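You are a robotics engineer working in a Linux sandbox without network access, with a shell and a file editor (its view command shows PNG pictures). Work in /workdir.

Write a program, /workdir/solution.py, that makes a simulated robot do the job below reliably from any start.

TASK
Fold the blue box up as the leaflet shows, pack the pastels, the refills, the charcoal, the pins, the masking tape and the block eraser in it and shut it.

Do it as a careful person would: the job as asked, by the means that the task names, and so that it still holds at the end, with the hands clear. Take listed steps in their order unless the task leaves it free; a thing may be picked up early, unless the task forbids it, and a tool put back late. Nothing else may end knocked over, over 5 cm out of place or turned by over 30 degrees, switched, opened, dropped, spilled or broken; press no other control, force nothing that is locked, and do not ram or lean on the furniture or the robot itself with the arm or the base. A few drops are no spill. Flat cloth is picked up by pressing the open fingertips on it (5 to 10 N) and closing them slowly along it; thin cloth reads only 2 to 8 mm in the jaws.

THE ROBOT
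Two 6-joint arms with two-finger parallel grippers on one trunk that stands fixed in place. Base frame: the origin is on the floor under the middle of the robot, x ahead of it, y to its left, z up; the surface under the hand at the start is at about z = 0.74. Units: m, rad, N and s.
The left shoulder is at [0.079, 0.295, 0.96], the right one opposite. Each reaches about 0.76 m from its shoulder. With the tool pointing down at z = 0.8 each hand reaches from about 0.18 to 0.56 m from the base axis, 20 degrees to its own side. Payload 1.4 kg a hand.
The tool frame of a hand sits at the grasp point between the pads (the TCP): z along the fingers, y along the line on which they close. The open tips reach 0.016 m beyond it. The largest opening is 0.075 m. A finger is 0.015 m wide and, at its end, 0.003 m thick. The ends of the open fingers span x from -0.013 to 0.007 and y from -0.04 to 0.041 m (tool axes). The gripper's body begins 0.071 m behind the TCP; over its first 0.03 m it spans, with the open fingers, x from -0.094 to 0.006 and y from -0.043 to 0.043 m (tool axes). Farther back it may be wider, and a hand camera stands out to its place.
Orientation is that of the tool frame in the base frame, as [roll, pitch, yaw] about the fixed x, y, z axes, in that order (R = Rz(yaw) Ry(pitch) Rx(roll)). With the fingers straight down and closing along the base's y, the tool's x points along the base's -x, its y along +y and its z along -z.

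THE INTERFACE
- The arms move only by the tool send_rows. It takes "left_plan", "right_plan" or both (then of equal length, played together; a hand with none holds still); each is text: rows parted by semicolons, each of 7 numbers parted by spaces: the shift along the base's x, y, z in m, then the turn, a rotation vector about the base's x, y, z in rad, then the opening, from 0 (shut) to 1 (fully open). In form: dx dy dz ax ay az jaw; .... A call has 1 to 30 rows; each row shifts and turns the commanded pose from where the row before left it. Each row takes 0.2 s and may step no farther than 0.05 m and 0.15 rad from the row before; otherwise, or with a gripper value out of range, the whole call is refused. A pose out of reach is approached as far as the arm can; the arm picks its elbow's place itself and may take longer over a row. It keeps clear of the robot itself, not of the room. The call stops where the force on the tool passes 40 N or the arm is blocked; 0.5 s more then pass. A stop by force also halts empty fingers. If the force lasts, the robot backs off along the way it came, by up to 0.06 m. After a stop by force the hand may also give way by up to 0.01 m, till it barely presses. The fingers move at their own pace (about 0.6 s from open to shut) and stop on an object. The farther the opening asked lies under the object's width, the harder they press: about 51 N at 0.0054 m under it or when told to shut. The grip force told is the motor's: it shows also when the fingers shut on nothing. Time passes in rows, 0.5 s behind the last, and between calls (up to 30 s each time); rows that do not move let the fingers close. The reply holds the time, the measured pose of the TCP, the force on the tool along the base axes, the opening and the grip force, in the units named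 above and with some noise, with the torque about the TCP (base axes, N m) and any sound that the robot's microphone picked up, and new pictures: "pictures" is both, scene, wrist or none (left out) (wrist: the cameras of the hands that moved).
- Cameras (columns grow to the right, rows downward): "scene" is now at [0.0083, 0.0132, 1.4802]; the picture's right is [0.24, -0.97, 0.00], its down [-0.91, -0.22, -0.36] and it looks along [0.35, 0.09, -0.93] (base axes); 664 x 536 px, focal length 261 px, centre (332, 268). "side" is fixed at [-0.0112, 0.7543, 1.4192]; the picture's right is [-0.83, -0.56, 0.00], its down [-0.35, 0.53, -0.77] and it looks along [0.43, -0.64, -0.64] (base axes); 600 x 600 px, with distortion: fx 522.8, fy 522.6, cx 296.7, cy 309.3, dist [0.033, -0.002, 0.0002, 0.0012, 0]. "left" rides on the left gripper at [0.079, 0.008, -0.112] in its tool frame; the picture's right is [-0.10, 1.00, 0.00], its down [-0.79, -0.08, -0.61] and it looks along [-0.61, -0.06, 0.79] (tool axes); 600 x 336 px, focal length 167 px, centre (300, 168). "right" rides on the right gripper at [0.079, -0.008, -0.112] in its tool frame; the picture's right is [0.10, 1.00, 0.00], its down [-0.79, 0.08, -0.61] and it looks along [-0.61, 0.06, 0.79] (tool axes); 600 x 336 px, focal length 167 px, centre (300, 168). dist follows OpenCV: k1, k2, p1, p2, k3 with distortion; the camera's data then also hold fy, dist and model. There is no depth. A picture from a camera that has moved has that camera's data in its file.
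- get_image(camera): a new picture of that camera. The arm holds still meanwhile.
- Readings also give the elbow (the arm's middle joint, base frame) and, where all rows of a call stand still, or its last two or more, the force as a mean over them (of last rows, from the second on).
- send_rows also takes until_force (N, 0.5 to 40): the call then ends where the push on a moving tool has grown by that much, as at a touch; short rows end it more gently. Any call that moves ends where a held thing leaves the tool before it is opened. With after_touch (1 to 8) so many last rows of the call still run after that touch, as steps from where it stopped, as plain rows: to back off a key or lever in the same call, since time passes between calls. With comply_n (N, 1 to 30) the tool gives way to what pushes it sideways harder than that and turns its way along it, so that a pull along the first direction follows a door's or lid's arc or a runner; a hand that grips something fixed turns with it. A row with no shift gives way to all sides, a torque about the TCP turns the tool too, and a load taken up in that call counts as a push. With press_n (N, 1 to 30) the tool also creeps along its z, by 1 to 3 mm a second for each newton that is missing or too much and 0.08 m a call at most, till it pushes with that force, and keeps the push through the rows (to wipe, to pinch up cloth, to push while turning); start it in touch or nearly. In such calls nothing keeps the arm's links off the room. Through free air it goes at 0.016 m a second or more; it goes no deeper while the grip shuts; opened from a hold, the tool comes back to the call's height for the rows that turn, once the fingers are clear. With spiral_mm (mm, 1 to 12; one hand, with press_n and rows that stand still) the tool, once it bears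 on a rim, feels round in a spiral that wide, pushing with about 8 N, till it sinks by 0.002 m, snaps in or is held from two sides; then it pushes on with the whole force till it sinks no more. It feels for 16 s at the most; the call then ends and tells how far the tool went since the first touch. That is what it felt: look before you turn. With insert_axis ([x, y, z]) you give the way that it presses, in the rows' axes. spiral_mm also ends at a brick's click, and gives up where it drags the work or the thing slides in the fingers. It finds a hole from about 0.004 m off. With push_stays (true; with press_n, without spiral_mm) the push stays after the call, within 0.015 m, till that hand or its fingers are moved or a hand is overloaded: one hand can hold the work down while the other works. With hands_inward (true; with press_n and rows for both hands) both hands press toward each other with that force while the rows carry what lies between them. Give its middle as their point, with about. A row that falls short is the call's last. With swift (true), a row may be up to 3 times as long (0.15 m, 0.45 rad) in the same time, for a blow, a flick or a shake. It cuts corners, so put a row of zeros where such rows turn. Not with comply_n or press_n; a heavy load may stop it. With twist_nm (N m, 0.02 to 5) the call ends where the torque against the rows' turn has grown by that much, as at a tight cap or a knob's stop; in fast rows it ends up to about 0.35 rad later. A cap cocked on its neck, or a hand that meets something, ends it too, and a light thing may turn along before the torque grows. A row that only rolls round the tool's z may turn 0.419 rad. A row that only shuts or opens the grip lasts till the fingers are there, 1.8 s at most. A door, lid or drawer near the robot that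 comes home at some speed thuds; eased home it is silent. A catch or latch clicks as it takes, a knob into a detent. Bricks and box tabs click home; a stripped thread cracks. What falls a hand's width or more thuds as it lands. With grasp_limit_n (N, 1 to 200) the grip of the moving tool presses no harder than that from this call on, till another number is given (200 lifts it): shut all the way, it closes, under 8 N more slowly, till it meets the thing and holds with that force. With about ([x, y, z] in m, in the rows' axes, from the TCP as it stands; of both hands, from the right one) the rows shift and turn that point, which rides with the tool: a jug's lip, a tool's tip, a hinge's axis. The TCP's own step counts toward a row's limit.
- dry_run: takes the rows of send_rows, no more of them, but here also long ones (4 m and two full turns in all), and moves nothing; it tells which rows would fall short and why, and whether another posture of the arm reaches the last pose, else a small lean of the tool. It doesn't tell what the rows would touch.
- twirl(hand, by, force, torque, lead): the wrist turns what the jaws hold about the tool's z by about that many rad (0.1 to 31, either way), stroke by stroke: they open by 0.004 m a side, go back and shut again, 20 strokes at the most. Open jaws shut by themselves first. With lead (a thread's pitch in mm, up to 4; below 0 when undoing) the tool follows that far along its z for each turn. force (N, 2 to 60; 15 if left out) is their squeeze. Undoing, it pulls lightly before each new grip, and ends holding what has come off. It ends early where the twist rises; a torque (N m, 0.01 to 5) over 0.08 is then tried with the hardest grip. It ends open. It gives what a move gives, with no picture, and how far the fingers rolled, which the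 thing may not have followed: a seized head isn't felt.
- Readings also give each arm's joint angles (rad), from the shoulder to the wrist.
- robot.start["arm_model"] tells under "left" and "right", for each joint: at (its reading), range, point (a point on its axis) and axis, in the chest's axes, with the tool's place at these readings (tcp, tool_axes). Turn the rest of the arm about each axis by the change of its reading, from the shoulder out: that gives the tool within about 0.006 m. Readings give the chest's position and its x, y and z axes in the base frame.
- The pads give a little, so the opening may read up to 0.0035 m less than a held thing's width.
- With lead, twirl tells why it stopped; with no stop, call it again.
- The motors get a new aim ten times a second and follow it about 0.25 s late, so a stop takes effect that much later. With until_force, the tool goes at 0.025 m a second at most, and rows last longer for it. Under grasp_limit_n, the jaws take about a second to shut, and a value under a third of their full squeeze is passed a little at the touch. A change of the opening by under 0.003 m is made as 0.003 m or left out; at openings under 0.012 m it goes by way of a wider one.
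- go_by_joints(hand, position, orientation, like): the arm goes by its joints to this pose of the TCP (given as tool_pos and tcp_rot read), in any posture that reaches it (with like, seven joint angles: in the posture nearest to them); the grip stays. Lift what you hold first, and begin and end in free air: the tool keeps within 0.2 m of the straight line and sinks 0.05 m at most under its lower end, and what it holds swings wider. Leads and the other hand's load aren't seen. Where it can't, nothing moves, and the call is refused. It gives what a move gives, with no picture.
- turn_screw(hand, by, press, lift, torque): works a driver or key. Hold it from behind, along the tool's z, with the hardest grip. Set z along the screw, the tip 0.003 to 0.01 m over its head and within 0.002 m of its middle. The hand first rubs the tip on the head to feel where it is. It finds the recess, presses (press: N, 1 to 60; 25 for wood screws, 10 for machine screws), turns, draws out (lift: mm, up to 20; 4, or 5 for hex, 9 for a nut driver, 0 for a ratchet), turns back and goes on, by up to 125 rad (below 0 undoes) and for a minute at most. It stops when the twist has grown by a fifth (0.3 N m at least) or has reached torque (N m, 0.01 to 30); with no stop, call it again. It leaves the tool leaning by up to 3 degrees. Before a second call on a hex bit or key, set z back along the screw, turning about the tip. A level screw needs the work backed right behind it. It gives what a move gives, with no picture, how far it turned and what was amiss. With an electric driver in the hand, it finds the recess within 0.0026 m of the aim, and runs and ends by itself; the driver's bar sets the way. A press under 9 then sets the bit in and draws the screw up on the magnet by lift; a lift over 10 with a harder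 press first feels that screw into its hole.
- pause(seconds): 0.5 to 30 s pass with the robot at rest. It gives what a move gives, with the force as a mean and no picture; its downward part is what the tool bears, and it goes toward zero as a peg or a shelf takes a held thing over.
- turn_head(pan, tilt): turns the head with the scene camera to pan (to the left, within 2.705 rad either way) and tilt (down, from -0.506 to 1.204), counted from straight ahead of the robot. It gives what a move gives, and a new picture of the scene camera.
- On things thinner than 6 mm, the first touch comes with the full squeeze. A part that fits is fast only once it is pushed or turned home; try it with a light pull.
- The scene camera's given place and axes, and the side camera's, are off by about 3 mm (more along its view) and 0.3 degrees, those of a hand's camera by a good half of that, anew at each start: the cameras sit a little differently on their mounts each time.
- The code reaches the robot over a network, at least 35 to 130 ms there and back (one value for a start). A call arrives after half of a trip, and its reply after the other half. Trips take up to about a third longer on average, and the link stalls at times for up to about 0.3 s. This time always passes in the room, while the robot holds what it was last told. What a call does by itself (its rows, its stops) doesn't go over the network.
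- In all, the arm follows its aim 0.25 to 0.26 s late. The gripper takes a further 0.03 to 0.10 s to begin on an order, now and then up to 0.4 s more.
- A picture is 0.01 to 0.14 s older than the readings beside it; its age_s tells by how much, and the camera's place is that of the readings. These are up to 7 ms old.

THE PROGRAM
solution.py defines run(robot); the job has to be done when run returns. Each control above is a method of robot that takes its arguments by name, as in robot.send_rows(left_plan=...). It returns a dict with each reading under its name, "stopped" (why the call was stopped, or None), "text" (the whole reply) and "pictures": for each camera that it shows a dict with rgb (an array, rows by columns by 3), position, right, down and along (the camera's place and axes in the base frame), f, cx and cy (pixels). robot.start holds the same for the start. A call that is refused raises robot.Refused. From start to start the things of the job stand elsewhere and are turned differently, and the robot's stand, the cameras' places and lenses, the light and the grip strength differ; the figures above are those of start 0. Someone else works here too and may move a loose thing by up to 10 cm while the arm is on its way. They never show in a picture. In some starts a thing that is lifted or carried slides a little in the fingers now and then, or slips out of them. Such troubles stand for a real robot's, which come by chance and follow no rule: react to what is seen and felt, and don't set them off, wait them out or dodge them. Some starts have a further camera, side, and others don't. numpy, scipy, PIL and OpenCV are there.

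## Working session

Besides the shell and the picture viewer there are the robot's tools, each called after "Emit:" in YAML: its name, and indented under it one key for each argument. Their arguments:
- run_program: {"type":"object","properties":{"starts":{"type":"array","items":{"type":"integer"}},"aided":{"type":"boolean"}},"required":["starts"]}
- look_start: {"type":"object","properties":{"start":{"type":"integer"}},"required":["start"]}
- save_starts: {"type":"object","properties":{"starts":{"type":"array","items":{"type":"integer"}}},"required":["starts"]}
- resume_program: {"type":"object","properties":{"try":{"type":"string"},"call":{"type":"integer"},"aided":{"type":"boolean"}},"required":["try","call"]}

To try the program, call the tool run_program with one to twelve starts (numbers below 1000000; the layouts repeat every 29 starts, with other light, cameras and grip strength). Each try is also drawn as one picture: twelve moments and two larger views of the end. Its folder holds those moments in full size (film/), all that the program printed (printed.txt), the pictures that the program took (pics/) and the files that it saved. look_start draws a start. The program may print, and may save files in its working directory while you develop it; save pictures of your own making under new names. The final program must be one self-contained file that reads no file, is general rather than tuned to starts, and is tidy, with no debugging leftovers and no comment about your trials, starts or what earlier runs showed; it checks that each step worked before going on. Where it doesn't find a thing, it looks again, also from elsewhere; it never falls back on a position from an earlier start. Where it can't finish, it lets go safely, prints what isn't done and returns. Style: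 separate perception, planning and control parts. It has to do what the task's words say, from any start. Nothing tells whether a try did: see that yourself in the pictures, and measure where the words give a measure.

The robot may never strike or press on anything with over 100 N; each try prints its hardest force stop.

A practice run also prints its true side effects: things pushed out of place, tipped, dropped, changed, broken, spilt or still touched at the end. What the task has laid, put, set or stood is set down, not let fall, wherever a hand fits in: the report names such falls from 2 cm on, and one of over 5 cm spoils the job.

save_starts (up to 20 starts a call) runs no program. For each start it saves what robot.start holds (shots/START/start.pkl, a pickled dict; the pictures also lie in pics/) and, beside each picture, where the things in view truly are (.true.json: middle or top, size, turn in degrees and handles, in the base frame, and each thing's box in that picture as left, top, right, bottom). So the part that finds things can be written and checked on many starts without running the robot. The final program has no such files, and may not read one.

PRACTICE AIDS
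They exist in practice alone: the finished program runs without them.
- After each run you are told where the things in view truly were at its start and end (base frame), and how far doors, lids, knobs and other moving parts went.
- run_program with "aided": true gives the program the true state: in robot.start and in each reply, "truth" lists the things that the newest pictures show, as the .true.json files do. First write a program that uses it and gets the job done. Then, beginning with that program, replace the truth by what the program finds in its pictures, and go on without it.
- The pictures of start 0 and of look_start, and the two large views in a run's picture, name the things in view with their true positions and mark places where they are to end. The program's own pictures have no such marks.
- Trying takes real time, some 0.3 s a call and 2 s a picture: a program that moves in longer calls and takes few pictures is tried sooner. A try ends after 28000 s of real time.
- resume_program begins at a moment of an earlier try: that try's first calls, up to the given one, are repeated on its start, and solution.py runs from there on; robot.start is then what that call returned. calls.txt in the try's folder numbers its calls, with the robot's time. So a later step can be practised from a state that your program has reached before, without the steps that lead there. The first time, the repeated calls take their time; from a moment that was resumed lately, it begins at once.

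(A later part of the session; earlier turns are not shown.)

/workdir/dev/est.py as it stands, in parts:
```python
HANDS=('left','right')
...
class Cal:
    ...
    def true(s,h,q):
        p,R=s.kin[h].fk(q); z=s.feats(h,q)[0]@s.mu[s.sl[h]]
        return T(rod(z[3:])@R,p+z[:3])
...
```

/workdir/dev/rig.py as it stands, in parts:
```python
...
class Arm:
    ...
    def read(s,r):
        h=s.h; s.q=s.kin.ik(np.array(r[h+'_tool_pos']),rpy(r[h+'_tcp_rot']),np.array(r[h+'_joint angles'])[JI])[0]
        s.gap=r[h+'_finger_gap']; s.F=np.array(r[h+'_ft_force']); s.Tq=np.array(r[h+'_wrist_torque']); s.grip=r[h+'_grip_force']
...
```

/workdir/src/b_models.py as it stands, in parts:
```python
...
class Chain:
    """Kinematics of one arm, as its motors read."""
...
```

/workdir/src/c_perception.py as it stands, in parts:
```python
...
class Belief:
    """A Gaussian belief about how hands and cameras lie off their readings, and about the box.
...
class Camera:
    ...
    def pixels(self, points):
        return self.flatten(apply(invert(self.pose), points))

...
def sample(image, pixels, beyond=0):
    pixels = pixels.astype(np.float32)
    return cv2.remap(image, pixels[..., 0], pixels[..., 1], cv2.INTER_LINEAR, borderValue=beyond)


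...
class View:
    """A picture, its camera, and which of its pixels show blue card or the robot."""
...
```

```bash
cd /workdir; cat dev/sk.py; cat dev/mock.py dev/off.py dev/view.py dev/mk.sh
```

```text
class Crease:
    """hinge point (mm, box frame), heading of the panel when flat, its length, the hand and its heading"""
    def __init__(s,name,p,out,L,h,yaw,tilt=0,width=143): s.name=name; s.tilt=tilt; s.width=width; s.p=np.array([*p,0.]); s.e=np.array([np.cos(out*D),np.sin(out*D),0]); s.L=L; s.h=h; s.yaw=yaw; s.k=np.sign(np.sin((out-yaw)*D))
def straddle(g,c,d,z,gap,roll,jaw,press=0,share=0):
    at=np.array([0,-c.k*(gap/2+3*(roll>0))/1e3,0.0165]); w=pt(g,c.p-c.e*(d+3*(roll>0)*np.cos(roll*D))+[0,0,z],c.yaw,0,c.k*roll,jaw,(0,0,-press),at)
    w.at=at+[0,c.k*gap*share/1e3,0]; return w
def inner(g,c):
    p=where(g,c.h,[0,-c.k*g.arm[c.h].gap/2,0.0165]); return -(p-c.p)@c.e,p[2]
def stroke(g,c,th,top):
    h=c.h; go=lambda w,**k:g.go(**{h:w},**k); reach=c.L*np.cos(th*D); d=min(18,74-8-reach); gap=min(75,d+reach+9)
    go([straddle(g,c,d,12,gap,-2,gap/75),straddle(g,c,d,7,gap,-2,gap/75)],hold=1,grasp_limit_n=200); g.settle(h,n=2)
    go(straddle(g,c,d,2.8,gap,-2,gap/75,20,0.3),step=0.004)
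    go(straddle(g,c,d,2.8,d+reach,-2,0,20,0.3),hold=4,grasp_limit_n=12); dbg(g,'pinch',[h],[h])
    if not MOCK: d,z=inner(g,c); gap=g.arm[h].gap*1e3
    else: z=2.8; gap=d+reach
    up=c.L*np.sin(th*D); path=[]
    for roll in np.arange(2,top+1,4):
        a=roll*D+np.arcsin(min((up+d*np.sin(roll*D))/c.L,0.75)); gap=d*np.cos(roll*D)+c.L*np.cos(a-roll*D)
        path.append(straddle(g,c,d,z,gap,roll,0,18))
    go(path,ang=0.08); dbg(g,'rolled',[h],[h])
    gap=g.arm[h].gap*1e3
    if not MOCK and gap<8: return True
    go(straddle(g,c,d,z+4,75,top,1),hold=2,grasp_limit_n=200); go(straddle(g,c,18,14,75,0,1)); dbg(g,'rest',[],[h])
MOCK=globals().get('MOCK',False)
def hold(g,h,p,F=14,tilt=20,yaw=None,first=True):
    yaw=azim(g,h,[*p,0]) if yaw is None else yaw; P=lambda z,F=0:pt(g,[*p,z],yaw,tilt,0,0.2,(0,0,-F),CO)
    (g.swing if first else g.go)(**{h:P(80)}); g.go(**{h:P(10)},hold=1); g.settle(h,n=1); g.go(**{h:P(2.8,F)},step=0.004); g.held=[h,P(2.8,F)]
def unhold(g,h,dz=80):
    w=W(g.aim(h),g.arm[h].jaw); g.go(**{h:[w.but((0,0,8)),w.but((0,0,dz))]})
TN={'near':'left side','far':'right side','front':'front wall','top':'wall top','inner':'inner wall','back':'back wall','lid':'lid','flap':'lid flap'}
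for _n,_m in(('near','left'),('far','right')): TN.update({_n+'_fear':_m+' front ear',_n+'_bear':_m+' back ear',_n+'_wing':_m+' lid wing'})
def sync(g,cams,tag='cal',move=0.005):
    if MOCK: return
    g.shoot(['scene'])
    for n,m in TN.items():
        t=g.truth.get('blue box '+m)
        if t: g.box.ang[n]=t['now']
    g.see(cams,tag,move=move,reaches=(10,5,2))
def pinch(g,c,th=0,top=44,n=9,P=20,lim=12,d=7,share=0.45):
    h=c.h; go=lambda w,**k:g.go(**{h:w},**k); reach=c.L*np.cos(th*D); gap=min(75,d+reach+6); r0=-3.2
    go([straddle(g,c,d,14,gap,r0,gap/75),straddle(g,c,d,7,gap,r0,gap/75)],hold=1); g.settle(h,n=2)
    go(straddle(g,c,d,2.8,gap,r0,gap/75,P,share),step=0.004)
    w=straddle(g,c,d-1,2.8,gap-7,r0,0,P,share); g.arm[h].jaw=0; go(w,hold=4,grasp_limit_n=lim); dbg(g,'pinch',[h],[h])
    g0=g.arm[h].gap*1e3 if not MOCK else d+reach
    if not MOCK: d,z=inner(g,c)
    go([straddle(g,c,d,2.8,g0,top*i/n,0,P-3) for i in range(n+1)],ang=0.14); dbg(g,'rolled',[h],[h])
    g.arm[h].jaw=1; go([straddle(g,c,d,6,g0+20,top,1),straddle(g,c,d,6,g0+20,top,1),straddle(g,c,15,14,75,0,1)],grasp_limit_n=200); dbg(g,'rest',[],[h])
def pad(g,c,x,z,jaw=0.5,F=(0,0,0),roll=0):
    return pt(g,c.p+c.e*x+[0,0,z],c.yaw,c.tilt,c.k*roll,jaw,F,[0.006*(c.tilt>0),c.k*jaw*0.0375,0.0165])
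def arc(g,c,th,jaw=1):
    a=th*D; r=c.L-13; bias=np.interp(th,[0,20,90,150],[0,4,5,0])
    if th<=90: return pad(g,c,c.L*np.cos(a)+1.4*np.sin(a)-bias,max(1.5,1.4+c.L*np.sin(a)-13),jaw)
    return pad(g,c,r*np.cos(a)+1.4*np.sin(a)-bias,1.4+r*np.sin(a)-1.4*np.cos(a),jaw)
def reenter(robot,path,n):
    g=resume(robot,path); g.n=n
    for a in g.arm.values(): a.read(robot.start); a.rebase(); a.jaw=min(1,a.gap/0.075)
    return g
def moment(width,th,rest): return width*np.interp(th,[45,86,120,160],[1.7,1.25,1.0,0.9])*np.clip((th-rest)/25,0,1)
def both(g,h,ws,**k):
    o,w=g.held; return g.go(**{h:ws,o:[w.but(F=w.F-x.F*[1,1,0]*0.8) for x in ws]},**k)
def sweep(g,c,th0,N=5,stages=(160,),jaw=0.6,wait=0):
    h=c.h; go=lambda w,**k:g.go(**{h:w},**k); x0=c.L*np.cos(th0*D); z0=c.L*np.sin(th0*D); ov=min(11,z0+0.5); r=c.L-11
    def A(th,f=1):
        a=th*D; M=moment(c.width,th,th0)*f; o=np.interp(th,[40,70],[ov,11])
        if th<=90: return pad(g,c,c.L*np.cos(a)+1.4*np.sin(a),1.4+c.L*np.sin(a)-o,jaw,-c.e*max(N*f,M/c.L/max(np.sin(a),0.6)))
        return pad(g,c,r*np.cos(a)+1.4*np.sin(a),1.4+r*np.sin(a)-1.4*np.cos(a),jaw,M/r*(-c.e*np.sin(a)+[0,0,np.cos(a)]))
    z=1.4+z0-ov; go([pad(g,c,x0+14,max(z+25,60),jaw),pad(g,c,x0+14,z+3,jaw)],hold=1); g.settle(h,n=1); both(g,h,[pad(g,c,x0+8,z,jaw),A(th0)],hold=1); t=th0
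    for b in stages:
        both(g,h,[A(x) for x in np.r_[np.arange(t+6,50,6),np.linspace(max(52,t),b,10)]]); t=b
        if wait and not MOCK:
            for w in range(0,wait,30): g.took(g.r.pause(seconds=min(30,wait-w)))
            dbg(g,'held',[h],[h])
    both(g,h,[A(x,max(0,(x-90)/(t-89))) for x in np.arange(t,89,-22)]+[pad(g,c,20,60,jaw)]); dbg(g,'end',[],[h])
def ear(g,side,which,stages=(146,),tip=16):
    name=side+'_'+which; s=-1 if side=='near' else 1; w,v0=(-1,-70.8) if which=='fear' else (1,70.5); a0=g.box.ang[name]; r=42 if s>0 else 37; j=0.45
    def A(a,jaw,z=tip,at=None):
        psi=w*(90+s*a); e=w*(90+s*(a if at is None else at))*D
        return pt(g,[s*96.4+r*np.cos(e),v0+r*np.sin(e),z],psi+180*(s>0),jaw=jaw)
    first=lambda h:next((a for a in np.arange(max(a0,0),56,4) if all(reach(g,h,x.G) is not None for x in(A(a,0,at=a0),A(a,0),A(a,0,75,a0)))),None)
    work=lambda h:first(h) is not None and [A(first(h),j,75,a0),A(first(h),j,at=a0)]+[A(a,0) for a in(45,70,95,120,146)]+[A(88,0.3,75)]
    h=arrange(g,work,[{**g.box.ang,name:a} for a in(a0,90,120,146)],[(u,v) for v in(-40*w,-100*w,-150*w) for u in(0,-50*s,50*s)]); a1=first(h)
    transit(g,h,A(a1,j,75,a0)); g.go(**{h:A(a1,j,55,a0)},hold=1); g.settle(h,n=1); g.go(**{h:A(a1,j,at=a0)},hold=1); g.settle(h,n=1)
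    g.arm[h].jaw=0; g.go(**{h:A(a1,0)},hold=4,grasp_limit_n=40); dbg(g,'grip',[h],[h]); t=a1
    for b in stages:
        g.go(**{h:[A(x,0) for x in np.linspace(t,b,int(np.ceil((b-t)/6))+1)[1:]]}); t=b
        if b>130 and not MOCK: g.took(g.r.pause(seconds=4))
        dbg(g,'ear%d'%b,[h],[h])
    g.go(**{h:[A(x,0) for x in np.linspace(t,88,11)[1:]]}); g.arm[h].jaw=0.3; g.go(**{h:[A(88,0.3)]*3+[A(88,0.3,75)]},grasp_limit_n=200); dbg(g,'end',[],[h])
    if not MOCK and tru(g,TN[name])<60 and tru(g,TN[name])!=-99: raise Stop('ear')
def lift(g,c,n,need=10):
    for i in range(4):
        g.go(**{c.h:straddle(g,c,10,70,75,0,1)}); sync(g,[c.h])
        if g.box.ang[n]>=need: return
        pinch(g,c,max(0,g.box.ang[n]),lim=15)
        if MOCK: g.box.ang[n]=15
def strip(a,name,r):
    """point (v,z) on the outer face of a front panel, r from its crease"""
    return app(frames(dict(zip(('front','top','inner'),a)))[name],[0,(PANELS[name][1][1]-r)/1e3,0])[1:]*1e3
def two(g,u,tilt,L,gap,rho,F): return pt(g,[u,*L],0,tilt,rho,gap/75,[0,*F],[0,gap/2e3,0.0165])
def tuck(g,h='right',u=-8,tilt=10):
    f0,t0,i0=[g.box.ang[n] for n in('front','top','inner')]; R=42
    def behind(f,F=0,out=0):
        a=[f,t0,i0]; p=strip(a,'front',47)+14*np.array([np.sin(R*D),-np.cos(R*D)]) if f<90-R else strip(a,'front',34)
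        return two(g,u,tilt,p+[-out,0]+75*np.array([np.cos(R*D),np.sin(R*D)]),75,R,(F,0))
    def on(Th,r=35):
        x=(Th-88-t0-i0)/2; a=[88,t0+x,i0+x]; rho,Fv,Fz=[np.interp(Th,[158,180,205,230],y) for y in([R,28,12,0],[5,4,3,1],[0,-3,-4,-4])]
        L=strip(a,'inner',r); return two(g,u,tilt,L,(L[0]-strip(a,'front',30)[0])/np.cos(rho*D),rho,(Fv,Fz))
    A=[behind(f0,0,9)]+[behind(f,f/17) for f in np.linspace(max(50,f0),86,3)]; B=[on(x) for x in np.linspace(83+t0+i0,230,4)]
    C=lambda z,F=0,rho=-1:two(g,u,tilt,(-66,z),9.5,rho,(0,-F)).but(jaw=0)
    arrange(g,lambda h:A+B+[C(15)],[{**g.box.ang,'front':90,'top':a,'inner':a} for a in(45,90)],[(u,v) for v in(35,50) for u in(0,-40,40)],23,[h])
    transit(g,h,A[0].but((0,-25,45))); g.go(**{h:A[0].but((0,-14,12))},hold=1); g.settle(h,n=1); g.go(**{h:A[0]},hold=1)
    both(g,h,A[1:],step=0.012); dbg(g,'raised',[h],[h,'scene']); both(g,h,B,step=0.012); dbg(g,'over',[h],[h,'scene'])
    both(g,h,[two(g,u,tilt,(-56,22),19.5,-1,(0,0)),C(22)],step=0.012,hold=4); dbg(g,'shut',[h],[h,'scene'])
    both(g,h,[C(22)],hold=3,grasp_limit_n=15); dbg(g,'light',[h],[h,'scene'])
    both(g,h,[C(19,20),C(16,28)],step=0.002,hold=2); dbg(g,'down',[h],[h,'scene'])
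    both(g,h,[C(16).but(jaw=0.5)]*2+[C(86).but(jaw=0.5)],grasp_limit_n=200); dbg(g,'end',[],[h,'scene'])
def chain(a,r):
    """point (v,z) on the strip's middle plane, r beyond the inner crease (below 0: on the wall top)"""
    f,t,i=np.cumsum(a)*D; e=lambda x:np.array([-np.cos(x),np.sin(x)])
    return np.array([-74.1,1.4])+47.1*e(f)+(6.7+min(r,0))*e(t)+max(r,0)*e(i)
def crack(g,h='right',u=-15,lap=1.5):
    def K(p,Th,gap=2.8,M=0,F=(0,0)):
        w=pt(g,[u,*p],0,0,90-Th,0 if gap<3 else gap/75,[0,*F],[-0.0015,(1.4-gap/2)/1e3,0.0165]); w.M=g.box.B[:3,0]*-M; return w
    A=lambda a,r,*x,**k:K(chain(a,r),sum(a),*x,**k); line=lambda a,b,r,M,n=6:[A(x,r,M=M) for x in np.linspace(a,b,n)[1:]]
    a0=[g.box.ang[n] for n in('front','top','inner')]; e=chain(a0,44.7); d=min(16,(e[1]-5.5)/np.sin(43*D)); p0=e+d*np.array([np.cos(43*D),-np.sin(43*D)]); deep=lap-6.7
    P=[K(p0+[-25,50],43,25),K(p0+[-14,1],43,25),K(p0+[-2,0],43,25),A([8,5,32],41-d,25,F=(1,2)),A([30,6,28],25,25,F=(3,1)),A([55,5,25],20,25,F=(3,0)),A([80,4,24],16,25,F=(3,0)),A([70,2,20],10,20),A([62,2,20],6,14)]
    arrange(g,lambda h:P+[A([35,10,100],6),A([35,105,0],deep),A([40,62,0],55,30)],[g.box.ang],[(u,v) for v in(50,100) for u in(0,-40,40)],23,[h])
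    transit(g,h,P[0]); g.go(**{h:P[1]},hold=1); g.settle(h,n=1); both(g,h,P[2:4],step=0.01); dbg(g,'wedge',[h],[h]); both(g,h,P[4:7],step=0.015); dbg(g,'raised',[h],[h]); g.go(**{h:P[7:]},hold=1)
    g.arm[h].jaw=0; g.go(**{h:A([62,2,20],6)},hold=3,grasp_limit_n=200); dbg(g,'grip1',[h],[h])
    g.go(**{h:line([62,2,20],[35,10,100],6,0.25,10)},hold=5); dbg(g,'bent1',[h],[h]); g.go(**{h:line([35,10,100],[62,2,12],6,0,8)}); dbg(g,'back',[h],[h])
    g.arm[h].jaw=14/75; g.go(**{h:[A([62,2,8],6,14)]*3+[A([62,0,0],deep,14)]},hold=1); g.settle(h,n=2,tol=0.0006)
    g.arm[h].jaw=0; g.go(**{h:A([62,0,0],deep)},hold=4); dbg(g,'grip2',[h],[h])
    g.go(**{h:line([62,0,0],[55,40,0],deep,0.35)+line([55,40,0],[32,110,0],deep,0.3,9)},hold=15); dbg(g,'bent2',[h],[h])
    g.go(**{h:line([32,110,0],[42,65,0],deep,0.05,5)}); g.arm[h].jaw=0.5; g.go(**{h:[A([42,65,0],deep,25).but(jaw=0.5)]*3+[A([42,65,0],60,25).but(jaw=0.5)]}); dbg(g,'end',[],[h,'scene'])
def options(name,p,out,L,width,tilts=(0,)):
    return [Crease(name,p,out,L,h,(out+s*90+180)%360-180,t,width) for t in tilts for h in HANDS for s in(1,-1)]
def room(g,h,ws):
    Q=[reach(g,h,w.G) for w in ws]
    return -99 if any(q is None for q in Q) else min(min(100*slack(g.kin[h],q),off_body(balls_at(g.kin[h],q,w.jaw))) for q,w in zip(Q,ws))
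def turn_up(g,name,p,out,L,width,cmd,spots,wait=5):
    sc,c=max(((room(g,c.h,[straddle(g,c,10,70,75,0,1),straddle(g,c,7,2.8,52,-3,0.7),straddle(g,c,7,2.8,46,44,0.7)]),c) for c in options(name,p,out,L,width)),key=lambda x:x[0])
    print('  pinch by',c.h,c.yaw,'%.0f'%sc); release(g); transit(g,c.h,straddle(g,c,10,70,75,0,1)); lift(g,c,name,12); th0=g.box.ang[name]
    work=lambda c:[pad(g,c,x,z,0.6) for x,z in((L+14,60),(L+14,3),(0,L-11),(-L+11,10))]
    C={h:max((c for c in options(name,p,out,L,width,(0,12,25)) if c.h==h),key=lambda c:min(room(g,h,work(c)),12)-0.1*c.tilt) for h in HANDS}
    h=arrange(g,lambda h:work(C[h]),[{**g.box.ang,name:a} for a in(th0,90,140)],spots,23); c=C[h]; print('  sweep by',c.h,c.yaw,c.tilt)
    transit(g,h,work(c)[0]); sweep(g,c,th0,stages=(cmd,),wait=wait)
    if MOCK: g.box.ang[name]=0.6*(cmd-10)
    else: g.box.ang[name]=tru(g,TN[name])

def dirn(a): return np.array([np.cos(a*D),np.sin(a*D)])
def rear(b,l,d,f=0,r=0,out=0):
    """point (v,z): d along the lid, then r along the flap, out off its outer face"""
    return np.array([74.1,1.4])+47.1*dirn(b)+d*dirn(b+l)+r*dirn(b+l+f)+out*dirn(b+l+f-90)
def raise_back(g,h='left',u=-10,tilt=25):
    f0=g.box.ang['flap']
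    def K(b,r=21,gap=0,F=0): f=min(f0,f0-b*0.35,80-b*0.7); return pt(g,[u,*rear(b,0,138,f,r)],0,tilt,b+f-90,gap/75,[0,*F*dirn(b+90)])
    def U(b,off=0,F=0): a=max(b,48); return pt(g,[u,*rear(b,0,138,out=1.4)-22*dirn(a)+off*dirn(a-90)],0,tilt,-58,0,[0,*F*dirn(b+90)],[0,-0.003,0.0165])
    up=[K(b,F=1.3) for b in np.linspace(0,50,8)[1:]]; P=[K(0,75,30),K(0,21,30)]; out=[K(24,21,30),K(24,65,30)]
    arrange(g,lambda h:P+up[::2]+out+[U(20,15),U(92)],[{**g.box.ang,'back':92,'lid':10}],[(u,v) for v in(0,20) for u in(0,-40,40)],20,[h])
    transit(g,h,P[0]); g.go(**{h:P[1]},hold=1); g.settle(h,n=1); g.arm[h].jaw=0; g.go(**{h:K(0)},hold=4,grasp_limit_n=25); dbg(g,'grip',[h],[h])
    g.go(**{h:up},hold=3); dbg(g,'up',[h],[h,'scene']); g.go(**{h:[K(b) for b in(41,32,24)]})
    g.arm[h].jaw=0.4; g.go(**{h:[out[0]]*3+out[1:]+[U(22,30).but((0,25,45)),U(22,30)]},grasp_limit_n=200); dbg(g,'end',[h],[h,'scene'])
    g.go(**{h:[U(b,0,1.3) for b in np.linspace(22,94,10)]},hold=15); dbg(g,'up2',[h],[h,'scene']); g.go(**{h:[U(b) for b in(80,65,50)]+[U(48,25),U(48,25).but((0,30,30))]}); dbg(g,'end',[],[h,'scene'])
def shut(g,u=-5,tilt=0):
    b0,l0,f0=[g.box.ang[n] for n in('back','lid','flap')]
    def L(b,l,F=0,a=0,off=12,F2=0,out=0):
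        p=rear(b,l,np.interp(l,[30,60],[48,56]),out=1.4+out); e=np.array([75.5+off,32])-p; rho=min(66,-np.arctan2(e[1],e[0])/D) if b==90 else 66; gap=min(75,np.hypot(*e) if b==90 else (p[1]-36)/0.92)
        if b==90 and gap==75: rho=min(66,np.arccos(e[0]/75)/D)
        w=pt(g,[u,*p],0,tilt,-rho,gap/75,[0,*F*dirn(90+b+l+a)],[0,-(gap/2+np.interp(b+l+rho,[170,185],[3,0]))/1e3,0.0165]); w.F=w.F+g.box.B[:3,1]*-F2; return w
    R=lambda p,F=(0,0),rho=52:pt(g,[u,*p],0,tilt,rho,0,[0,*F],[-0.0015,0,0.0165])
    G=lambda z,gap,F=(0,0):pt(g,[u,-70.8,z],0,tilt,0,gap/75,(0,*F)); K=lambda rho,F=2,off=0:pt(g,[u,-75.5-off,30+rho/7],0,tilt,rho,0.4,(0,F,0),[-0.0015,-0.015,0.0165])
    flap=lambda l,f,F,r=26,out=2:R(rear(90,l,138,f,r,out),F*dirn(180+l+f))
    release(g); transit(g,'right',G(85,35)); g.go(right=G(27,35),hold=1); g.settle('right',n=1); g.arm['right'].jaw=0; g.go(right=G(27,0),hold=4,grasp_limit_n=200); g.go(right=G(27,0,(0,-8)))
    transit(g,'left',L(b0,l0,out=15).but((0,60,40))); g.go(left=L(b0,l0,out=12),hold=1); g.settle('left',n=1)
    bs=np.linspace(b0,90,6); g.go(left=[L(b,l0,(b-b0)/20) for b in bs]+[L(90,l,F) for l,F in((12,4),(22,6),(30,6.5))],right=[G(27,0,(F,-8)) for F in(0,0,0,1,1,2,3,4,4)],step=0.015); dbg(g,'lean',HANDS,['right','scene'])
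    g.go(right=[G(27,0,(4,0)),K(10,4),K(25,4),K(40,4),K(55,4)],left=[L(90,l,6.5) for l in(30,30,33,36,38)],hold=1); dbg(g,'backstop',HANDS,['right','scene'])
    g.go(left=[L(90,l,F,a,o) for l,F,a,o in((45,6.5,3,10),(52,6,6,7),(60,5,8,6),(68,4.5,10,5))],right=[K(55,F) for F in(3,2,1.5,1)],step=0.01,hold=1); dbg(g,'wings',HANDS,['right','scene'])
    U=lambda p,F=(0,0):R(p,F,66); flap=lambda l,f,F,r=24,out=2:U(rear(90,l,138,f,r,out),F*dirn(180+l+f))
    g.go(right=[K(55,0,6),K(55,0,45),U((-125,86))],hold=1); g.settle('right',n=1); dbg(g,'ajar',HANDS,['right','scene']); g.mark('ajar')
    if not MOCK: b=g.truth['blue box']; g.box.B=boxT(*b['centre'][:2],b['yaw']*D); l=tru(g,'lid')
    else: l=66
    g.go(left=L(90,68,4.5,10,1),right=flap(68,f0,0,out=15),hold=1); g.settle(*HANDS,n=1); dbg(g,'ready',HANDS,['right','scene'])
    g.go(left=[L(90,68,F,10,1,x) for F,x in((4,0),(3,1),(3,3),(3.5,5))],right=[flap(68,f,F,r) for f,F,r in zip(np.linspace(f0,110,4),(0,1.5,3.5,5.5),(28,26,24,22))],step=0.008,hold=1); dbg(g,'flap',HANDS,['right','scene'])
    g.go(left=[L(90,l,5,10,1,5) for l in(72,77)],right=[flap(72,108,5.5,21),flap(77,106,6,18)],step=0.008,hold=1); dbg(g,'enter',HANDS,['right','scene'])
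    g.go(left=[L(90,81,5,5,1,4),L(90,84,5,0,1,0),L(90,90,9,0,1)],right=[flap(81,100,5,12),U((-85,62)),U((-95,70))],step=0.01,hold=1); dbg(g,'down',HANDS,['right','scene'])
    g.go(left=L(90,90).but((0,15,30),jaw=1),right=U((-110,90))); dbg(g,'free',[],['right','scene'])
# mock.py exp.py starts... : runs the plan with ideal arms, prints tight spots
exec(open('/workdir/dev/off.py').read())
import io,contextlib,os
PLAY=np.zeros(6); KP=KP*1e9; MOCK=True
def _grid(x,y,z): return np.array(np.meshgrid(x,y,z)).reshape(3,-1).T/1e3
HULL=np.r_[_grid(np.linspace(-94,6,5),np.linspace(-43,43,4),[-71,-101]),_grid([60,98],[-22,22],[-100,-135]),_grid([-79,-44,-9],[-35,0,35],[-130,-165])]
def hull_gap(G,box):
    P=app(inv(box.B)@G,HULL); F=frames(box.ang); best=(P[:,2].min()*1e3,'table')
    for n,(_,_,_,poly) in PANELS.items():
        Q=app(inv(F[n]),P)*1e3; lo=np.min(poly,0); hi=np.max(poly,0)
        d=np.linalg.norm(np.maximum(np.c_[lo-Q[:,:2],-Q[:,2]],np.c_[Q[:,:2]-hi,Q[:,2]-2.8]).clip(0),axis=1).min(); best=min(best,(d,n))
    return best
def balls_q(h,q,jaw):
    k=KIN[h]; p,R,P,_=k.fk(q,True); L=_S[:,:3].copy(); L[:4,1]+=37.5*jaw*np.array([1,-1,1,-1])
    m=np.minimum(q-k.rng[:,0],k.rng[:,1]-q); m[2]=q[2]-0.55
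    return np.r_[app(T(R,p),L/1e3),_NJ@P]*1e3,np.r_[_S[:,3],_th[52:58]],(m.min(),'j%d'%m.argmin()),T(R,p)
_row=Arm.row
def row(s,qd,jaw,load=np.zeros(6)): s.tr=getattr(s,'tr',[])+[(qd,jaw)]; return _row(s,qd,jaw,load)
Arm.row=row
def send(s,rows,hold=0,free=(),**kw):
    import traceback
    s.n+=1; n=max(len(r) for r in rows.values()); s.t+=0.2*(n+hold)+0.6
    fr=[f for f in traceback.extract_stack() if f.filename=='EXP']; loc='%s:%d'%(fr[-1].name,fr[-1].lineno) if fr else 'lib'
    for i in range(n):
        X={h:balls_q(h,*(s.arm[h].tr[i] if h in rows else (s.arm[h].q,s.arm[h].jaw))) for h in HANDS}; A,r=X['left'][:2]; B=X['right'][0]
        def note(k,v,lim,extra=''):
            if v<lim and v<TIGHT.get((loc,k),(9e9,))[0]: TIGHT[loc,k]=(v,extra)
        note('arms',(np.linalg.norm(A[:,None]-B,axis=2)-r-r[:,None]).min(),18)
        for h in rows:
            C=X[h][0]; note('body '+h[0],(np.linalg.norm(np.maximum(np.c_[C[:,0]-170,C[:,2]-868],0),axis=1)-r).min(),12); note('joint '+h[0],X[h][2][0]*100,4,X[h][2][1])
            if s.box and os.environ.get('TR') and h==os.environ['TR']: print(loc,np.round(app(inv(s.box.B)@X[h][3],[[0,k*0.0375*s.arm[h].tr[i][1],0.0165] for k in(1,-1)])*1e3).ravel())
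            if s.box: d,nm=hull_gap(X[h][3],s.box); note('hull '+h[0],d,6,nm)
    for h in rows: a=s.arm[h]; a.q=a.qd.copy(); a.gap=a.jaw*0.075; a.tr=[]
    return True
Rig.send=send; Rig.see=lambda s,*a,**k:[]; Rig.mark=Rig.save=Rig.took=lambda *a,**k:None
def dbg(*a,**k): pass
class Fake:
    def __getattr__(s,k): return lambda *a,**k:{}
def begin(robot):
    g=Rig(robot); g.cal.mu[:]=0; g.swing(**{h:(PARK[h],1) for h in HANDS}); b=truth(robot.n)['blue box']; g.box=Box(*b['centre'][:2],b['yaw']*D); G[0]=g; return g
exec(compile('\n'.join(open(f).read() for f in sys.argv[1].split(',')),'EXP','exec'))
G=[0]
for n in map(int,sys.argv[2:]):
    TIGHT={}; r=Fake(); r.start=start(n); r.n=n; err=''
    with contextlib.redirect_stdout(sys.stdout if os.environ.get('V') else io.StringIO()):
        try: run(r)
        except RuntimeError as e:
            import traceback; err=' FAIL %s @%s'%(e,['%s:%d'%(f.name,f.lineno) for f in traceback.extract_tb(e.__traceback__) if f.filename=='EXP'])
    print(n,'y%.0f t%.0f'%(truth(n)['blue box']['centre'][1]*1e3,G[0].t),'; '.join('%s %s %.0f%s'%(*k,v[0],v[1] and ' '+v[1]) for k,v in TIGHT.items()),err)
import json,glob,sys
for f in('base','vis','est','rig'): exec(open(f'/workdir/dev/{f}.py').read())
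def start(n): return pickle.load(open(f'/workdir/shots/{n}/start.pkl','rb'))
def truth(n):
    o={}
    for f in glob.glob(f'/workdir/shots/{n}/pics/*.true.json'):
        j=json.load(open(f)); j=j if isinstance(j,list) else next(v for v in j.values() if isinstance(v,list))
        for t in j: o[t['name']]=t
    return o
st=start(0); KIN={h:Kin(st['arm_model'][h],st['chest position'],st['chest axes']) for h in HANDS}
def feas(h,G):
    k=KIN[h]; q,e=k.ik(G[:3,3],G[:3,:3],k.seed(G),40)
    return e<5e-4 and q[2]>0.55 and (np.minimum(q-k.rng[:,0],k.rng[:,1]-q)>0.03).all()
_th=np.load('/workdir/tmp/sph.npy'); _S=_th[:52].reshape(13,4); _NJ=np.array([[0,0,1,0,0,0],[0,0,0,1,0,0],[0,0,.33,.67,0,0],[0,0,.67,.33,0,0],[0,0,0,0,1,0],[0,0,0,.5,.5,0]])
def balls(h,G,jaw):
    k=KIN[h]; q,e=k.ik(G[:3,3],G[:3,:3],k.seed(G),40); P=k.fk(q,True)[2]; L=_S[:,:3].copy(); L[:4,1]+=37.5*jaw*np.array([1,-1,1,-1])
    marg=min(np.minimum(q-k.rng[:,0],k.rng[:,1]-q).min(),q[2]-0.55) if e<5e-4 else -9
    return np.r_[app(G,L/1e3),_NJ@P]*1e3,np.r_[_S[:,3],_th[52:58]],marg
def clear(L,R):
    """(arm-arm mm, body mm left/right, joint margins)"""
    A,r,ml=balls('left',*L); B,_,mr=balls('right',*R)
    body=lambda C:(np.linalg.norm(np.maximum(np.c_[C[:,0]-170,C[:,2]-868],0),axis=1)-r).min()
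    return (np.linalg.norm(A[:,None]-B,axis=2)-r-r[:,None]).min(),body(A),body(B),ml,mr
# view.py run cols scale sel...   (shows logged views cropped about the box)
import sys,os,glob
for f in('base','vis','est'): exec(open(f'/workdir/dev/{f}.py').read())
run=sorted(glob.glob('/workdir/runs/*'+sys.argv[1]+'*'))[-1]; cols=int(sys.argv[2]); size=int(sys.argv[3]); cams=sys.argv[4].split(','); sel=sys.argv[5:]
L=pickle.load(open(run+'/log.pkl','rb')); ims=[]
def want(r):
    if not sel: return True
    for s in sel:
        if s[0].isdigit():
            a,b=(s.split('-')+[s])[:2]
            if int(a)<=r['n']<=int(b): return True
        elif r['tag'].startswith(s): return True
for r in L:
    if not want(r): continue
    for v in r['V']:
        if v['name'] not in cams: continue
        c=v['c']; M=inv(v['C'])@r['B']; sc=3
        im=draw(c,M,r['ang'],sc) if os.environ.get('O') else cv2.resize((255*(c['rgb'][...,::-1]/255.)**0.65).astype(np.uint8),None,fx=sc,fy=sc,interpolation=cv2.INTER_CUBIC)
        if v['name'] in HANDS: im=im[0:240*sc,120*sc:480*sc] if not os.environ.get('F') else im[:300*sc,75*sc:525*sc]
        else:
            ctr=np.array(eval(os.environ.get('C','0,30,30')))/1e3; Q=app(M,ctr); p=pix(c,Q); w=float(os.environ.get('W',0.22))*c['f']/Q[2]
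            im=cv2.getRectSubPix(im,(int(2*w*sc),int(w*sc*4/3)),tuple(map(float,p*sc)))
        im=cv2.resize(im,(size,size*2//3),interpolation=cv2.INTER_AREA if im.shape[1]>size else cv2.INTER_CUBIC)
        cv2.putText(im,'%d %s'%(r['n'],r['tag']),(3,14),0,0.5,(0,0,255),1,cv2.LINE_AA); ims.append(im)
while len(ims)%cols: ims.append(0*ims[0])
cv2.imwrite('/workdir/tmp/a.png',np.vstack([np.hstack(ims[i:i+cols]) for i in range(0,len(ims),cols)])); print(run,len(ims))
cd /workdir; cat dev/base.py dev/vis.py dev/est.py dev/rig.py dev/plan.py "$@" > solution.py; python3 -m py_compile solution.py
```

```bash
cd /workdir; cat dev/est.py | sed -n 60,98p; echo ------; cat dev/e20.py dev/e21.py dev/e27.py dev/e28.py dev/e29.py dev/e30.py dev/e33.py; ls runs | tail -5; ls runs/$(ls runs | tail -1)
```

```text
        return B,ang,F,[twistT(x[6*k:6*k+6],v['o'])@v['C0'] for k,v in enumerate(views)]
    for re in reaches:
        B,ang,F,Cs=state(x); M=[]
        for v,C in zip(views,Cs):
            r=re if v['name'] in HANDS else max(re*0.5,2)
            i,P,p,nr=outline(v['c'],inv(C)@B,F)
            d,ok=edges(v['c'],p,nr,r) if len(p) else (np.zeros(0),np.zeros(0,bool))
            M.append((i[ok],P[ok],(p+d[:,None]*nr)[ok],nr[ok],max(r/5,0.5))); v['all']=len(p)
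        for it in range(5):
            B,ang,F,Cs=state(x); FF=np.array([B@F[k] for k in PAN]); H=H0.copy(); gr=H0@(x0-x)
            hp=np.array([app(B@F[k],[PANELS[k][1][0]/1e3,PANELS[k][1][1]/1e3,CARD/2]) for k in NAMES])
            ha=np.array([(B@F[k])[:3,:3]@[*PANELS[k][2],0] for k in NAMES])
            for k,(v,C,(i,P,tg,nr,fs)) in enumerate(zip(views,Cs,M)):
                X=np.einsum('nij,nj->ni',FF[i,:3,:3],P)+FF[i,:3,3]; Q=app(inv(C),X)
                r=((tg-pix(v['c'],Q))*nr).sum(1); f=v['c']['f']/Q[:,2]
                G=np.c_[nr*f[:,None],-f*(nr*Q[:,:2]).sum(1)/Q[:,2]]@C[:3,:3].T
                J=np.zeros((len(r),n)); J[:,6*k:6*k+6]=-np.c_[G,np.cross(X-v['o']-x[6*k:6*k+3],G)]
                J[:,nz:nz+6]=np.c_[G,np.cross(X-B[:3,3],G)]
                J[:,nz+6:]=np.einsum('nkj,nj->nk',np.cross(ha,X[:,None]-hp),G)*ANC[i]
                w=1/(1+(r/fs)**2)/0.45**2; H+=J.T@(J*w[:,None]); gr+=J.T@(w*r)
                v['n']=int((abs(r)<0.8).sum()); v['m']=len(r); v['C']=C
            x=x+np.linalg.solve(H,gr)
    box.B,box.ang,_,Cs=state(x); cov=np.linalg.inv(H); box.sd=dict(zip(NAMES,np.sqrt(np.diag(cov))[nz+6:]/D))
    for v,C in zip(views,Cs): v['C']=C
    if learn: cal.update(views,x[:nz],cov[:nz,:nz])
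    return x
def topview(c,C,xs,ys,z):
    X,Y=np.meshgrid(xs,ys,indexing='ij'); Q=app(inv(C),np.stack([X,Y,0*X+z],-1)); return pix(c,Q).astype(np.float32)
def find_blank(v):
    res=0.004; xs=np.arange(-0.1,1.0,res); ys=np.arange(-0.8,0.8,res); g=topview(v['c'],v['C'],xs,ys,TABLE)
    b=(cv2.remap(maps(v['c'])[0],g[...,0],g[...,1],cv2.INTER_LINEAR)>0.13).astype(np.float32); best=(-9,); r=90
    for yaw in np.arange(-90,91,3)*D:
        t=np.zeros((2*r+1,2*r+1),np.uint8)
        for _,_,_,poly in PANELS.values():
            P=(np.array(poly)/1e3@Rz(yaw)[:2,:2].T)/res+r; cv2.fillPoly(t,[np.round(P[:,::-1]*16).astype(np.int32)],1,shift=4)
        t=(2.*t-cv2.dilate(t,np.ones((9,9),np.uint8))).astype(np.float32)
        sc=cv2.matchTemplate(b,t,cv2.TM_CCORR)/(t>0).sum(); i,j=np.unravel_index(sc.argmax(),sc.shape)
        if sc[i,j]>best[0]: best=(sc[i,j],xs[i+r],ys[j+r],yaw)
    return best
------
MOCK=globals().get('MOCK',False)
def run(robot):
    if MOCK: g=begin(robot); drag(g,boxT(0.38,g.box.B[1,3],0)); g.box.ang.update(near=15,far=15); hold(g,'left',(0,52),23,38,-70)
    else: g=resume(robot,'/workdir/runs/028_start5/state_lifted.pkl')
    try:
        N,F=Crease('left side',(-96.4,-55),180,47,'right',90,25),Crease('right side',(96.4,-55),0,47,'right',90,25)
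        for c,n,top,wait in((N,'near',128,5),(N,'near',128,25),(N,'near',128,60),(N,'near',128,150),(F,'far',105,120),(F,'far',130,30)):
            g.go(right=pad(g,c,c.L+6,70,0.6)); sync(g,['right']); sweep(g,c,g.box.ang[n],stages=(top,),wait=wait)
        g.mark('walls')
    finally: g.save()
MOCK=globals().get('MOCK',False)
def run(robot):
    if MOCK: g=begin(robot); drag(g,boxT(0.375,g.box.B[1,3],0)); g.box.ang.update(near=83,far=83); hold(g,'left',(0,52),23,38,-70)
    else: g=resume(robot,'/workdir/runs/031_start5/state_walls.pkl')
    def did(**k):
        if MOCK: g.box.ang.update(k)
    try:
        ear(g,'right','far','fear',(60,146)); ear(g,'right','near','fear',(60,146)); did(far_fear=87,near_fear=87)
        unhold(g,'left'); g.go(left=pt(g,[0,160,100],-60,20,0,0)); hold(g,'right',(0,-45),20,32,70,first=False); sync(g,['left'])
        ear(g,'left','far','bear'); ear(g,'left','near','bear'); did(far_bear=87,near_bear=87)
        unhold(g,'right'); g.swing(left=PARK['left']); g.mark('ears')
        lift(g,Crease('inner wall',(0,-127.9),-90,44.7,'right',0),'inner'); hold(g,'left',(0,35),23,30,-70); sync(g,['right'],'inner'); g.mark('inner')
        roll_over(g); g.mark('front')
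    except Stop as e: print('Stop',str(e)[:80])
    finally: g.save()
MOCK=globals().get('MOCK',False)
def run(robot):
    if MOCK: g=begin(robot); g.box.B=boxT(0.375,g.box.B[1,3],0); g.box.ang.update(near=83,far=83,near_fear=84,far_fear=84,near_bear=84,far_bear=84)
    else: g=resume(robot,'/workdir/runs/020_start5/state_canon.pkl')
    try:
        c=Crease('wall top',(0,-121.2),-90,51.4,'right',0); g.swing(left=PARK["left"],right=straddle(g,c,10,70,75,0,1))
        for i in range(3):
            g.go(right=straddle(g,c,10,70,75,0,1)); sync(g,['right']); pinch(g,c,max(0,g.box.ang['top']+g.box.ang['inner']*0.87),lim=15)
            g.go(right=straddle(g,c,10,70,75,0,1)); sync(g,['right']); g.mark('top%d'%i)
    except Stop as e: print('Stop',str(e)[:80])
    finally: g.save()
MOCK=globals().get('MOCK',False)
def run(robot):
    if MOCK: g=begin(robot); g.box.B=boxT(0.375,g.box.B[1,3],0); g.box.ang.update(near=83,far=83,near_fear=84,far_fear=84,near_bear=84,far_bear=84)
    else: g=resume(robot,'/workdir/runs/042_start5/state_front.pkl')
    try:
        g.box.ang.update(front=76,top=60,inner=25); tuck(g,stages=(4,5,6,7)); release(g); g.mark('front')
    except Stop as e: print('Stop',str(e)[:80])
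    finally: g.save()
MOCK=globals().get('MOCK',False)
def run(robot):
    if MOCK: g=begin(robot); g.box.B=boxT(0.375,g.box.B[1,3],0); g.box.ang.update(near=83,far=83,near_fear=84,far_fear=84,near_bear=84,far_bear=84)
    else: g=resume(robot,'/workdir/runs/033_start5/state_inner.pkl')
    try:
        g.box.ang['inner']=g.box.ang['inner'] or 21
        crack(g); release(g); g.mark('crack')
    except Stop as e: print('Stop',str(e)[:80])
    finally: g.save()
MOCK=globals().get('MOCK',False)
def run(robot):
    if MOCK: g=begin(robot); g.box.B=boxT(0.375,g.box.B[1,3],0); g.box.ang.update(near=83,far=83,near_fear=84,far_fear=84,near_bear=84,far_bear=84)
    else: g=resume(robot,'/workdir/runs/048_start5/state_front.pkl')
    try:
        g.box.ang.update(front=51,top=53,inner=60); tuck(g); release(g); g.mark('front')
    except Stop as e: print('Stop',str(e)[:80])
    finally: g.save()
MOCK=globals().get('MOCK',False)
def run(robot):
    if MOCK: g=begin(robot); g.box.B=boxT(0.375,g.box.B[1,3],0); g.box.ang.update(near=89,far=89,near_fear=90,far_fear=90,near_bear=84,far_bear=84,front=90,top=81,inner=98,near_wing=97,far_wing=78,flap=66)
    else: g=resume(robot,'/workdir/runs/051_start5/state_back.pkl'); g.box.B=boxT(0.376,-0.107,-3*D)
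    try:
        g.box.ang.update(back=39,lid=0,flap=57); shut(g); release(g); g.mark('shut')
    except Stop as e: print('Stop',str(e)[:80])
    finally: g.save()
056_start5
057_start5
058_start5
059_start5
060_start5
calls.txt
film
film.png
log.pkl
pics
printed.txt
solution.py
state_ajar.pkl
state_shut.pkl
```

View /workdir/start0/pics/000_scene.png

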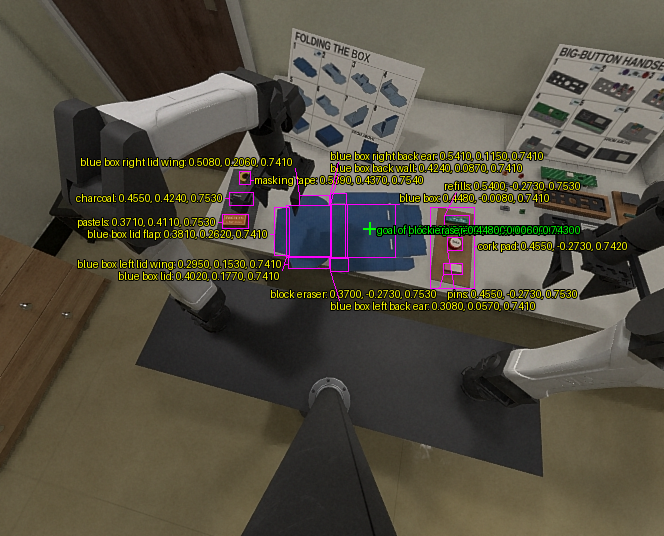

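```bash
cd /workdir; mkdir -p d2; cat > d2/off.py <<'E'
import glob,json,pickle,sys,time,os
for _f in sorted(glob.glob('/workdir/src/[a-z]_*.py')): exec(compile(open(_f).read(),_f,'exec'))
np.set_printoptions(precision=2,suppress=True,linewidth=200)
def start(n): return pickle.load(open(f'/workdir/shots/{n}/start.pkl','rb'))
def truth(n):
    o={}
    for f in glob.glob(f'/workdir/shots/{n}/pics/*.true.json'):
        j=json.load(open(f)); j=j if isinstance(j,list) else next(v for v in j.values() if isinstance(v,list))
        for t in j: o[t['name']]=t
    return o
def start_view(n,cam='scene'):
    st=start(n); ch={h:Chain(st,h) for h in HANDS}; b=Belief(ch)
    post={h:(np.array(st[h+'_joint angles'])[JOINTS],75) for h in HANDS}
    return View(cam,st['pictures'][cam],b,post),b
def sheet(ims,cols,path='/workdir/tmp/a.png'):
    ims=list(ims)
    while len(ims)%cols: ims.append(0*ims[0])
    cv2.imwrite(path,np.vstack([np.hstack(ims[i:i+cols]) for i in range(0,len(ims),cols)]))
E
cat > tmp/t1.py <<'E'
exec(open('/workdir/d2/off.py').read())
ims=[]
for n in range(29):
    v,b=start_view(n); xs=np.arange(800,190,-3.6); ys=np.arange(620,-620,-3.6)
    P=np.stack([*np.meshgrid(xs,ys,indexing='ij'),np.full((len(xs),len(ys)),742.)],-1)
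    im=(np.clip(sample(v.colour,v.camera.pixels(P)),0,1.1)/1.1)**0.8*255
    im=np.ascontiguousarray(im[...,::-1].astype(np.uint8)); t=truth(n)['blue box']
    cv2.putText(im,'%d %d,%d,%d'%(n,t['centre'][0]*1e3,t['centre'][1]*1e3,t['yaw']),(3,12),0,0.4,(0,0,255),1,cv2.LINE_AA)
    cv2.drawMarker(im,(int(620/3.6),int((800-375)/3.6)),(0,255,255),0,6); ims.append(im)
sheet(ims,5)
E
python3 tmp/t1.py; ls shots | wc -l; python3 -c "
exec(open('/workdir/d2/off.py').read())
for k,t in truth(0).items(): print(k,{a:b for a,b in t.items() if a not in('name','box')})" | cut -c1-260 | head -40
```

```text
29
blue box {'centre': [0.448, -0.008, 0.741], 'size': [0.193, 0.148, 0.003], 'yaw': 14.0, 'tilt': 0, 'foot_top_z': [0.74, 0.743]}
pastels {'centre': [0.371, 0.411, 0.753], 'size': [0.072, 0.04, 0.017], 'yaw': -77.0, 'tilt': 0, 'foot_top_z': [0.745, 0.762]}
blue box inside {'top': [0.448, -0.006, 0.743], 'size': [0.166, 0.111], 'yaw': 14.0}
refills {'centre': [0.54, -0.273, 0.753], 'size': [0.07, 0.02, 0.016], 'yaw': 94.0, 'tilt': 0, 'foot_top_z': [0.745, 0.761]}
charcoal {'centre': [0.455, 0.424, 0.753], 'size': [0.068, 0.028, 0.016], 'yaw': -87.0, 'tilt': 0, 'foot_top_z': [0.745, 0.761]}
pins {'centre': [0.455, -0.273, 0.753], 'size': [0.04, 0.04, 0.017], 'yaw': 84.0, 'tilt': 0, 'foot_top_z': [0.745, 0.762]}
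masking tape {'centre': [0.539, 0.437, 0.754], 'size': [0.041, 0.041, 0.018], 'yaw': -78.0, 'tilt': 0, 'foot_top_z': [0.745, 0.763]}
block eraser {'centre': [0.37, -0.273, 0.753], 'size': [0.052, 0.022, 0.016], 'yaw': 93.0, 'tilt': 0, 'foot_top_z': [0.745, 0.761]}
blue box lid flap {'centre': [0.381, 0.262, 0.741], 'handles': [[0.378, 0.274, 0.741]], 'moves': 'turns', 'axis': [0.97, 0.24, 0.0], 'pivot': [0.385, 0.244, 0.741], 'now': 0.0, 'shut_open': [90.0, 0.0]}
blue box left lid wing {'centre': [0.295, 0.153, 0.741], 'handles': [[0.279, 0.16, 0.741]], 'moves': 'turns', 'axis': [-0.24, 0.97, 0.0], 'pivot': [0.313, 0.155, 0.741], 'now': 0.0, 'shut_open': [90.0, 0.0]}
blue box lid {'centre': [0.402, 0.177, 0.741], 'moves': 'turns', 'axis': [0.97, 0.24, 0.0], 'pivot': [0.419, 0.11, 0.741], 'now': 0.0, 'shut_open': [90.0, 0.0]}
blue box back wall {'centre': [0.424, 0.087, 0.741], 'moves': 'turns', 'axis': [0.97, 0.24, 0.0], 'pivot': [0.43, 0.064, 0.741], 'now': -0.0, 'shut_open': [90.0, 0.0]}
blue box left back ear {'centre': [0.308, 0.057, 0.741], 'handles': [[0.312, 0.079, 0.741]], 'moves': 'turns', 'axis': [0.97, 0.24, 0.0], 'pivot': [0.314, 0.031, 0.741], 'now': 0.0, 'shut_open': [90.0, 0.0]}
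blue box right lid wing {'centre': [0.508, 0.206, 0.741], 'handles': [[0.518, 0.22, 0.741]], 'moves': 'turns', 'axis': [0.24, -0.97, 0.0], 'pivot': [0.491, 0.199, 0.741], 'now': 0.0, 'shut_open': [90.0, 0.0]}
blue box right back ear {'centre': [0.541, 0.115, 0.741], 'handles': [[0.532, 0.134, 0.741]], 'moves': 'turns', 'axis': [0.97, 0.24, 0.0], 'pivot': [0.548, 0.09, 0.741], 'now': 0.0, 'shut_open': [90.0, 0.0]}
cork pad {'centre': [0.455, -0.273, 0.742], 'size': [0.116, 0.26, 0.005], 'yaw': 90.0, 'tilt': 0, 'foot_top_z': [0.74, 0.745]}
```

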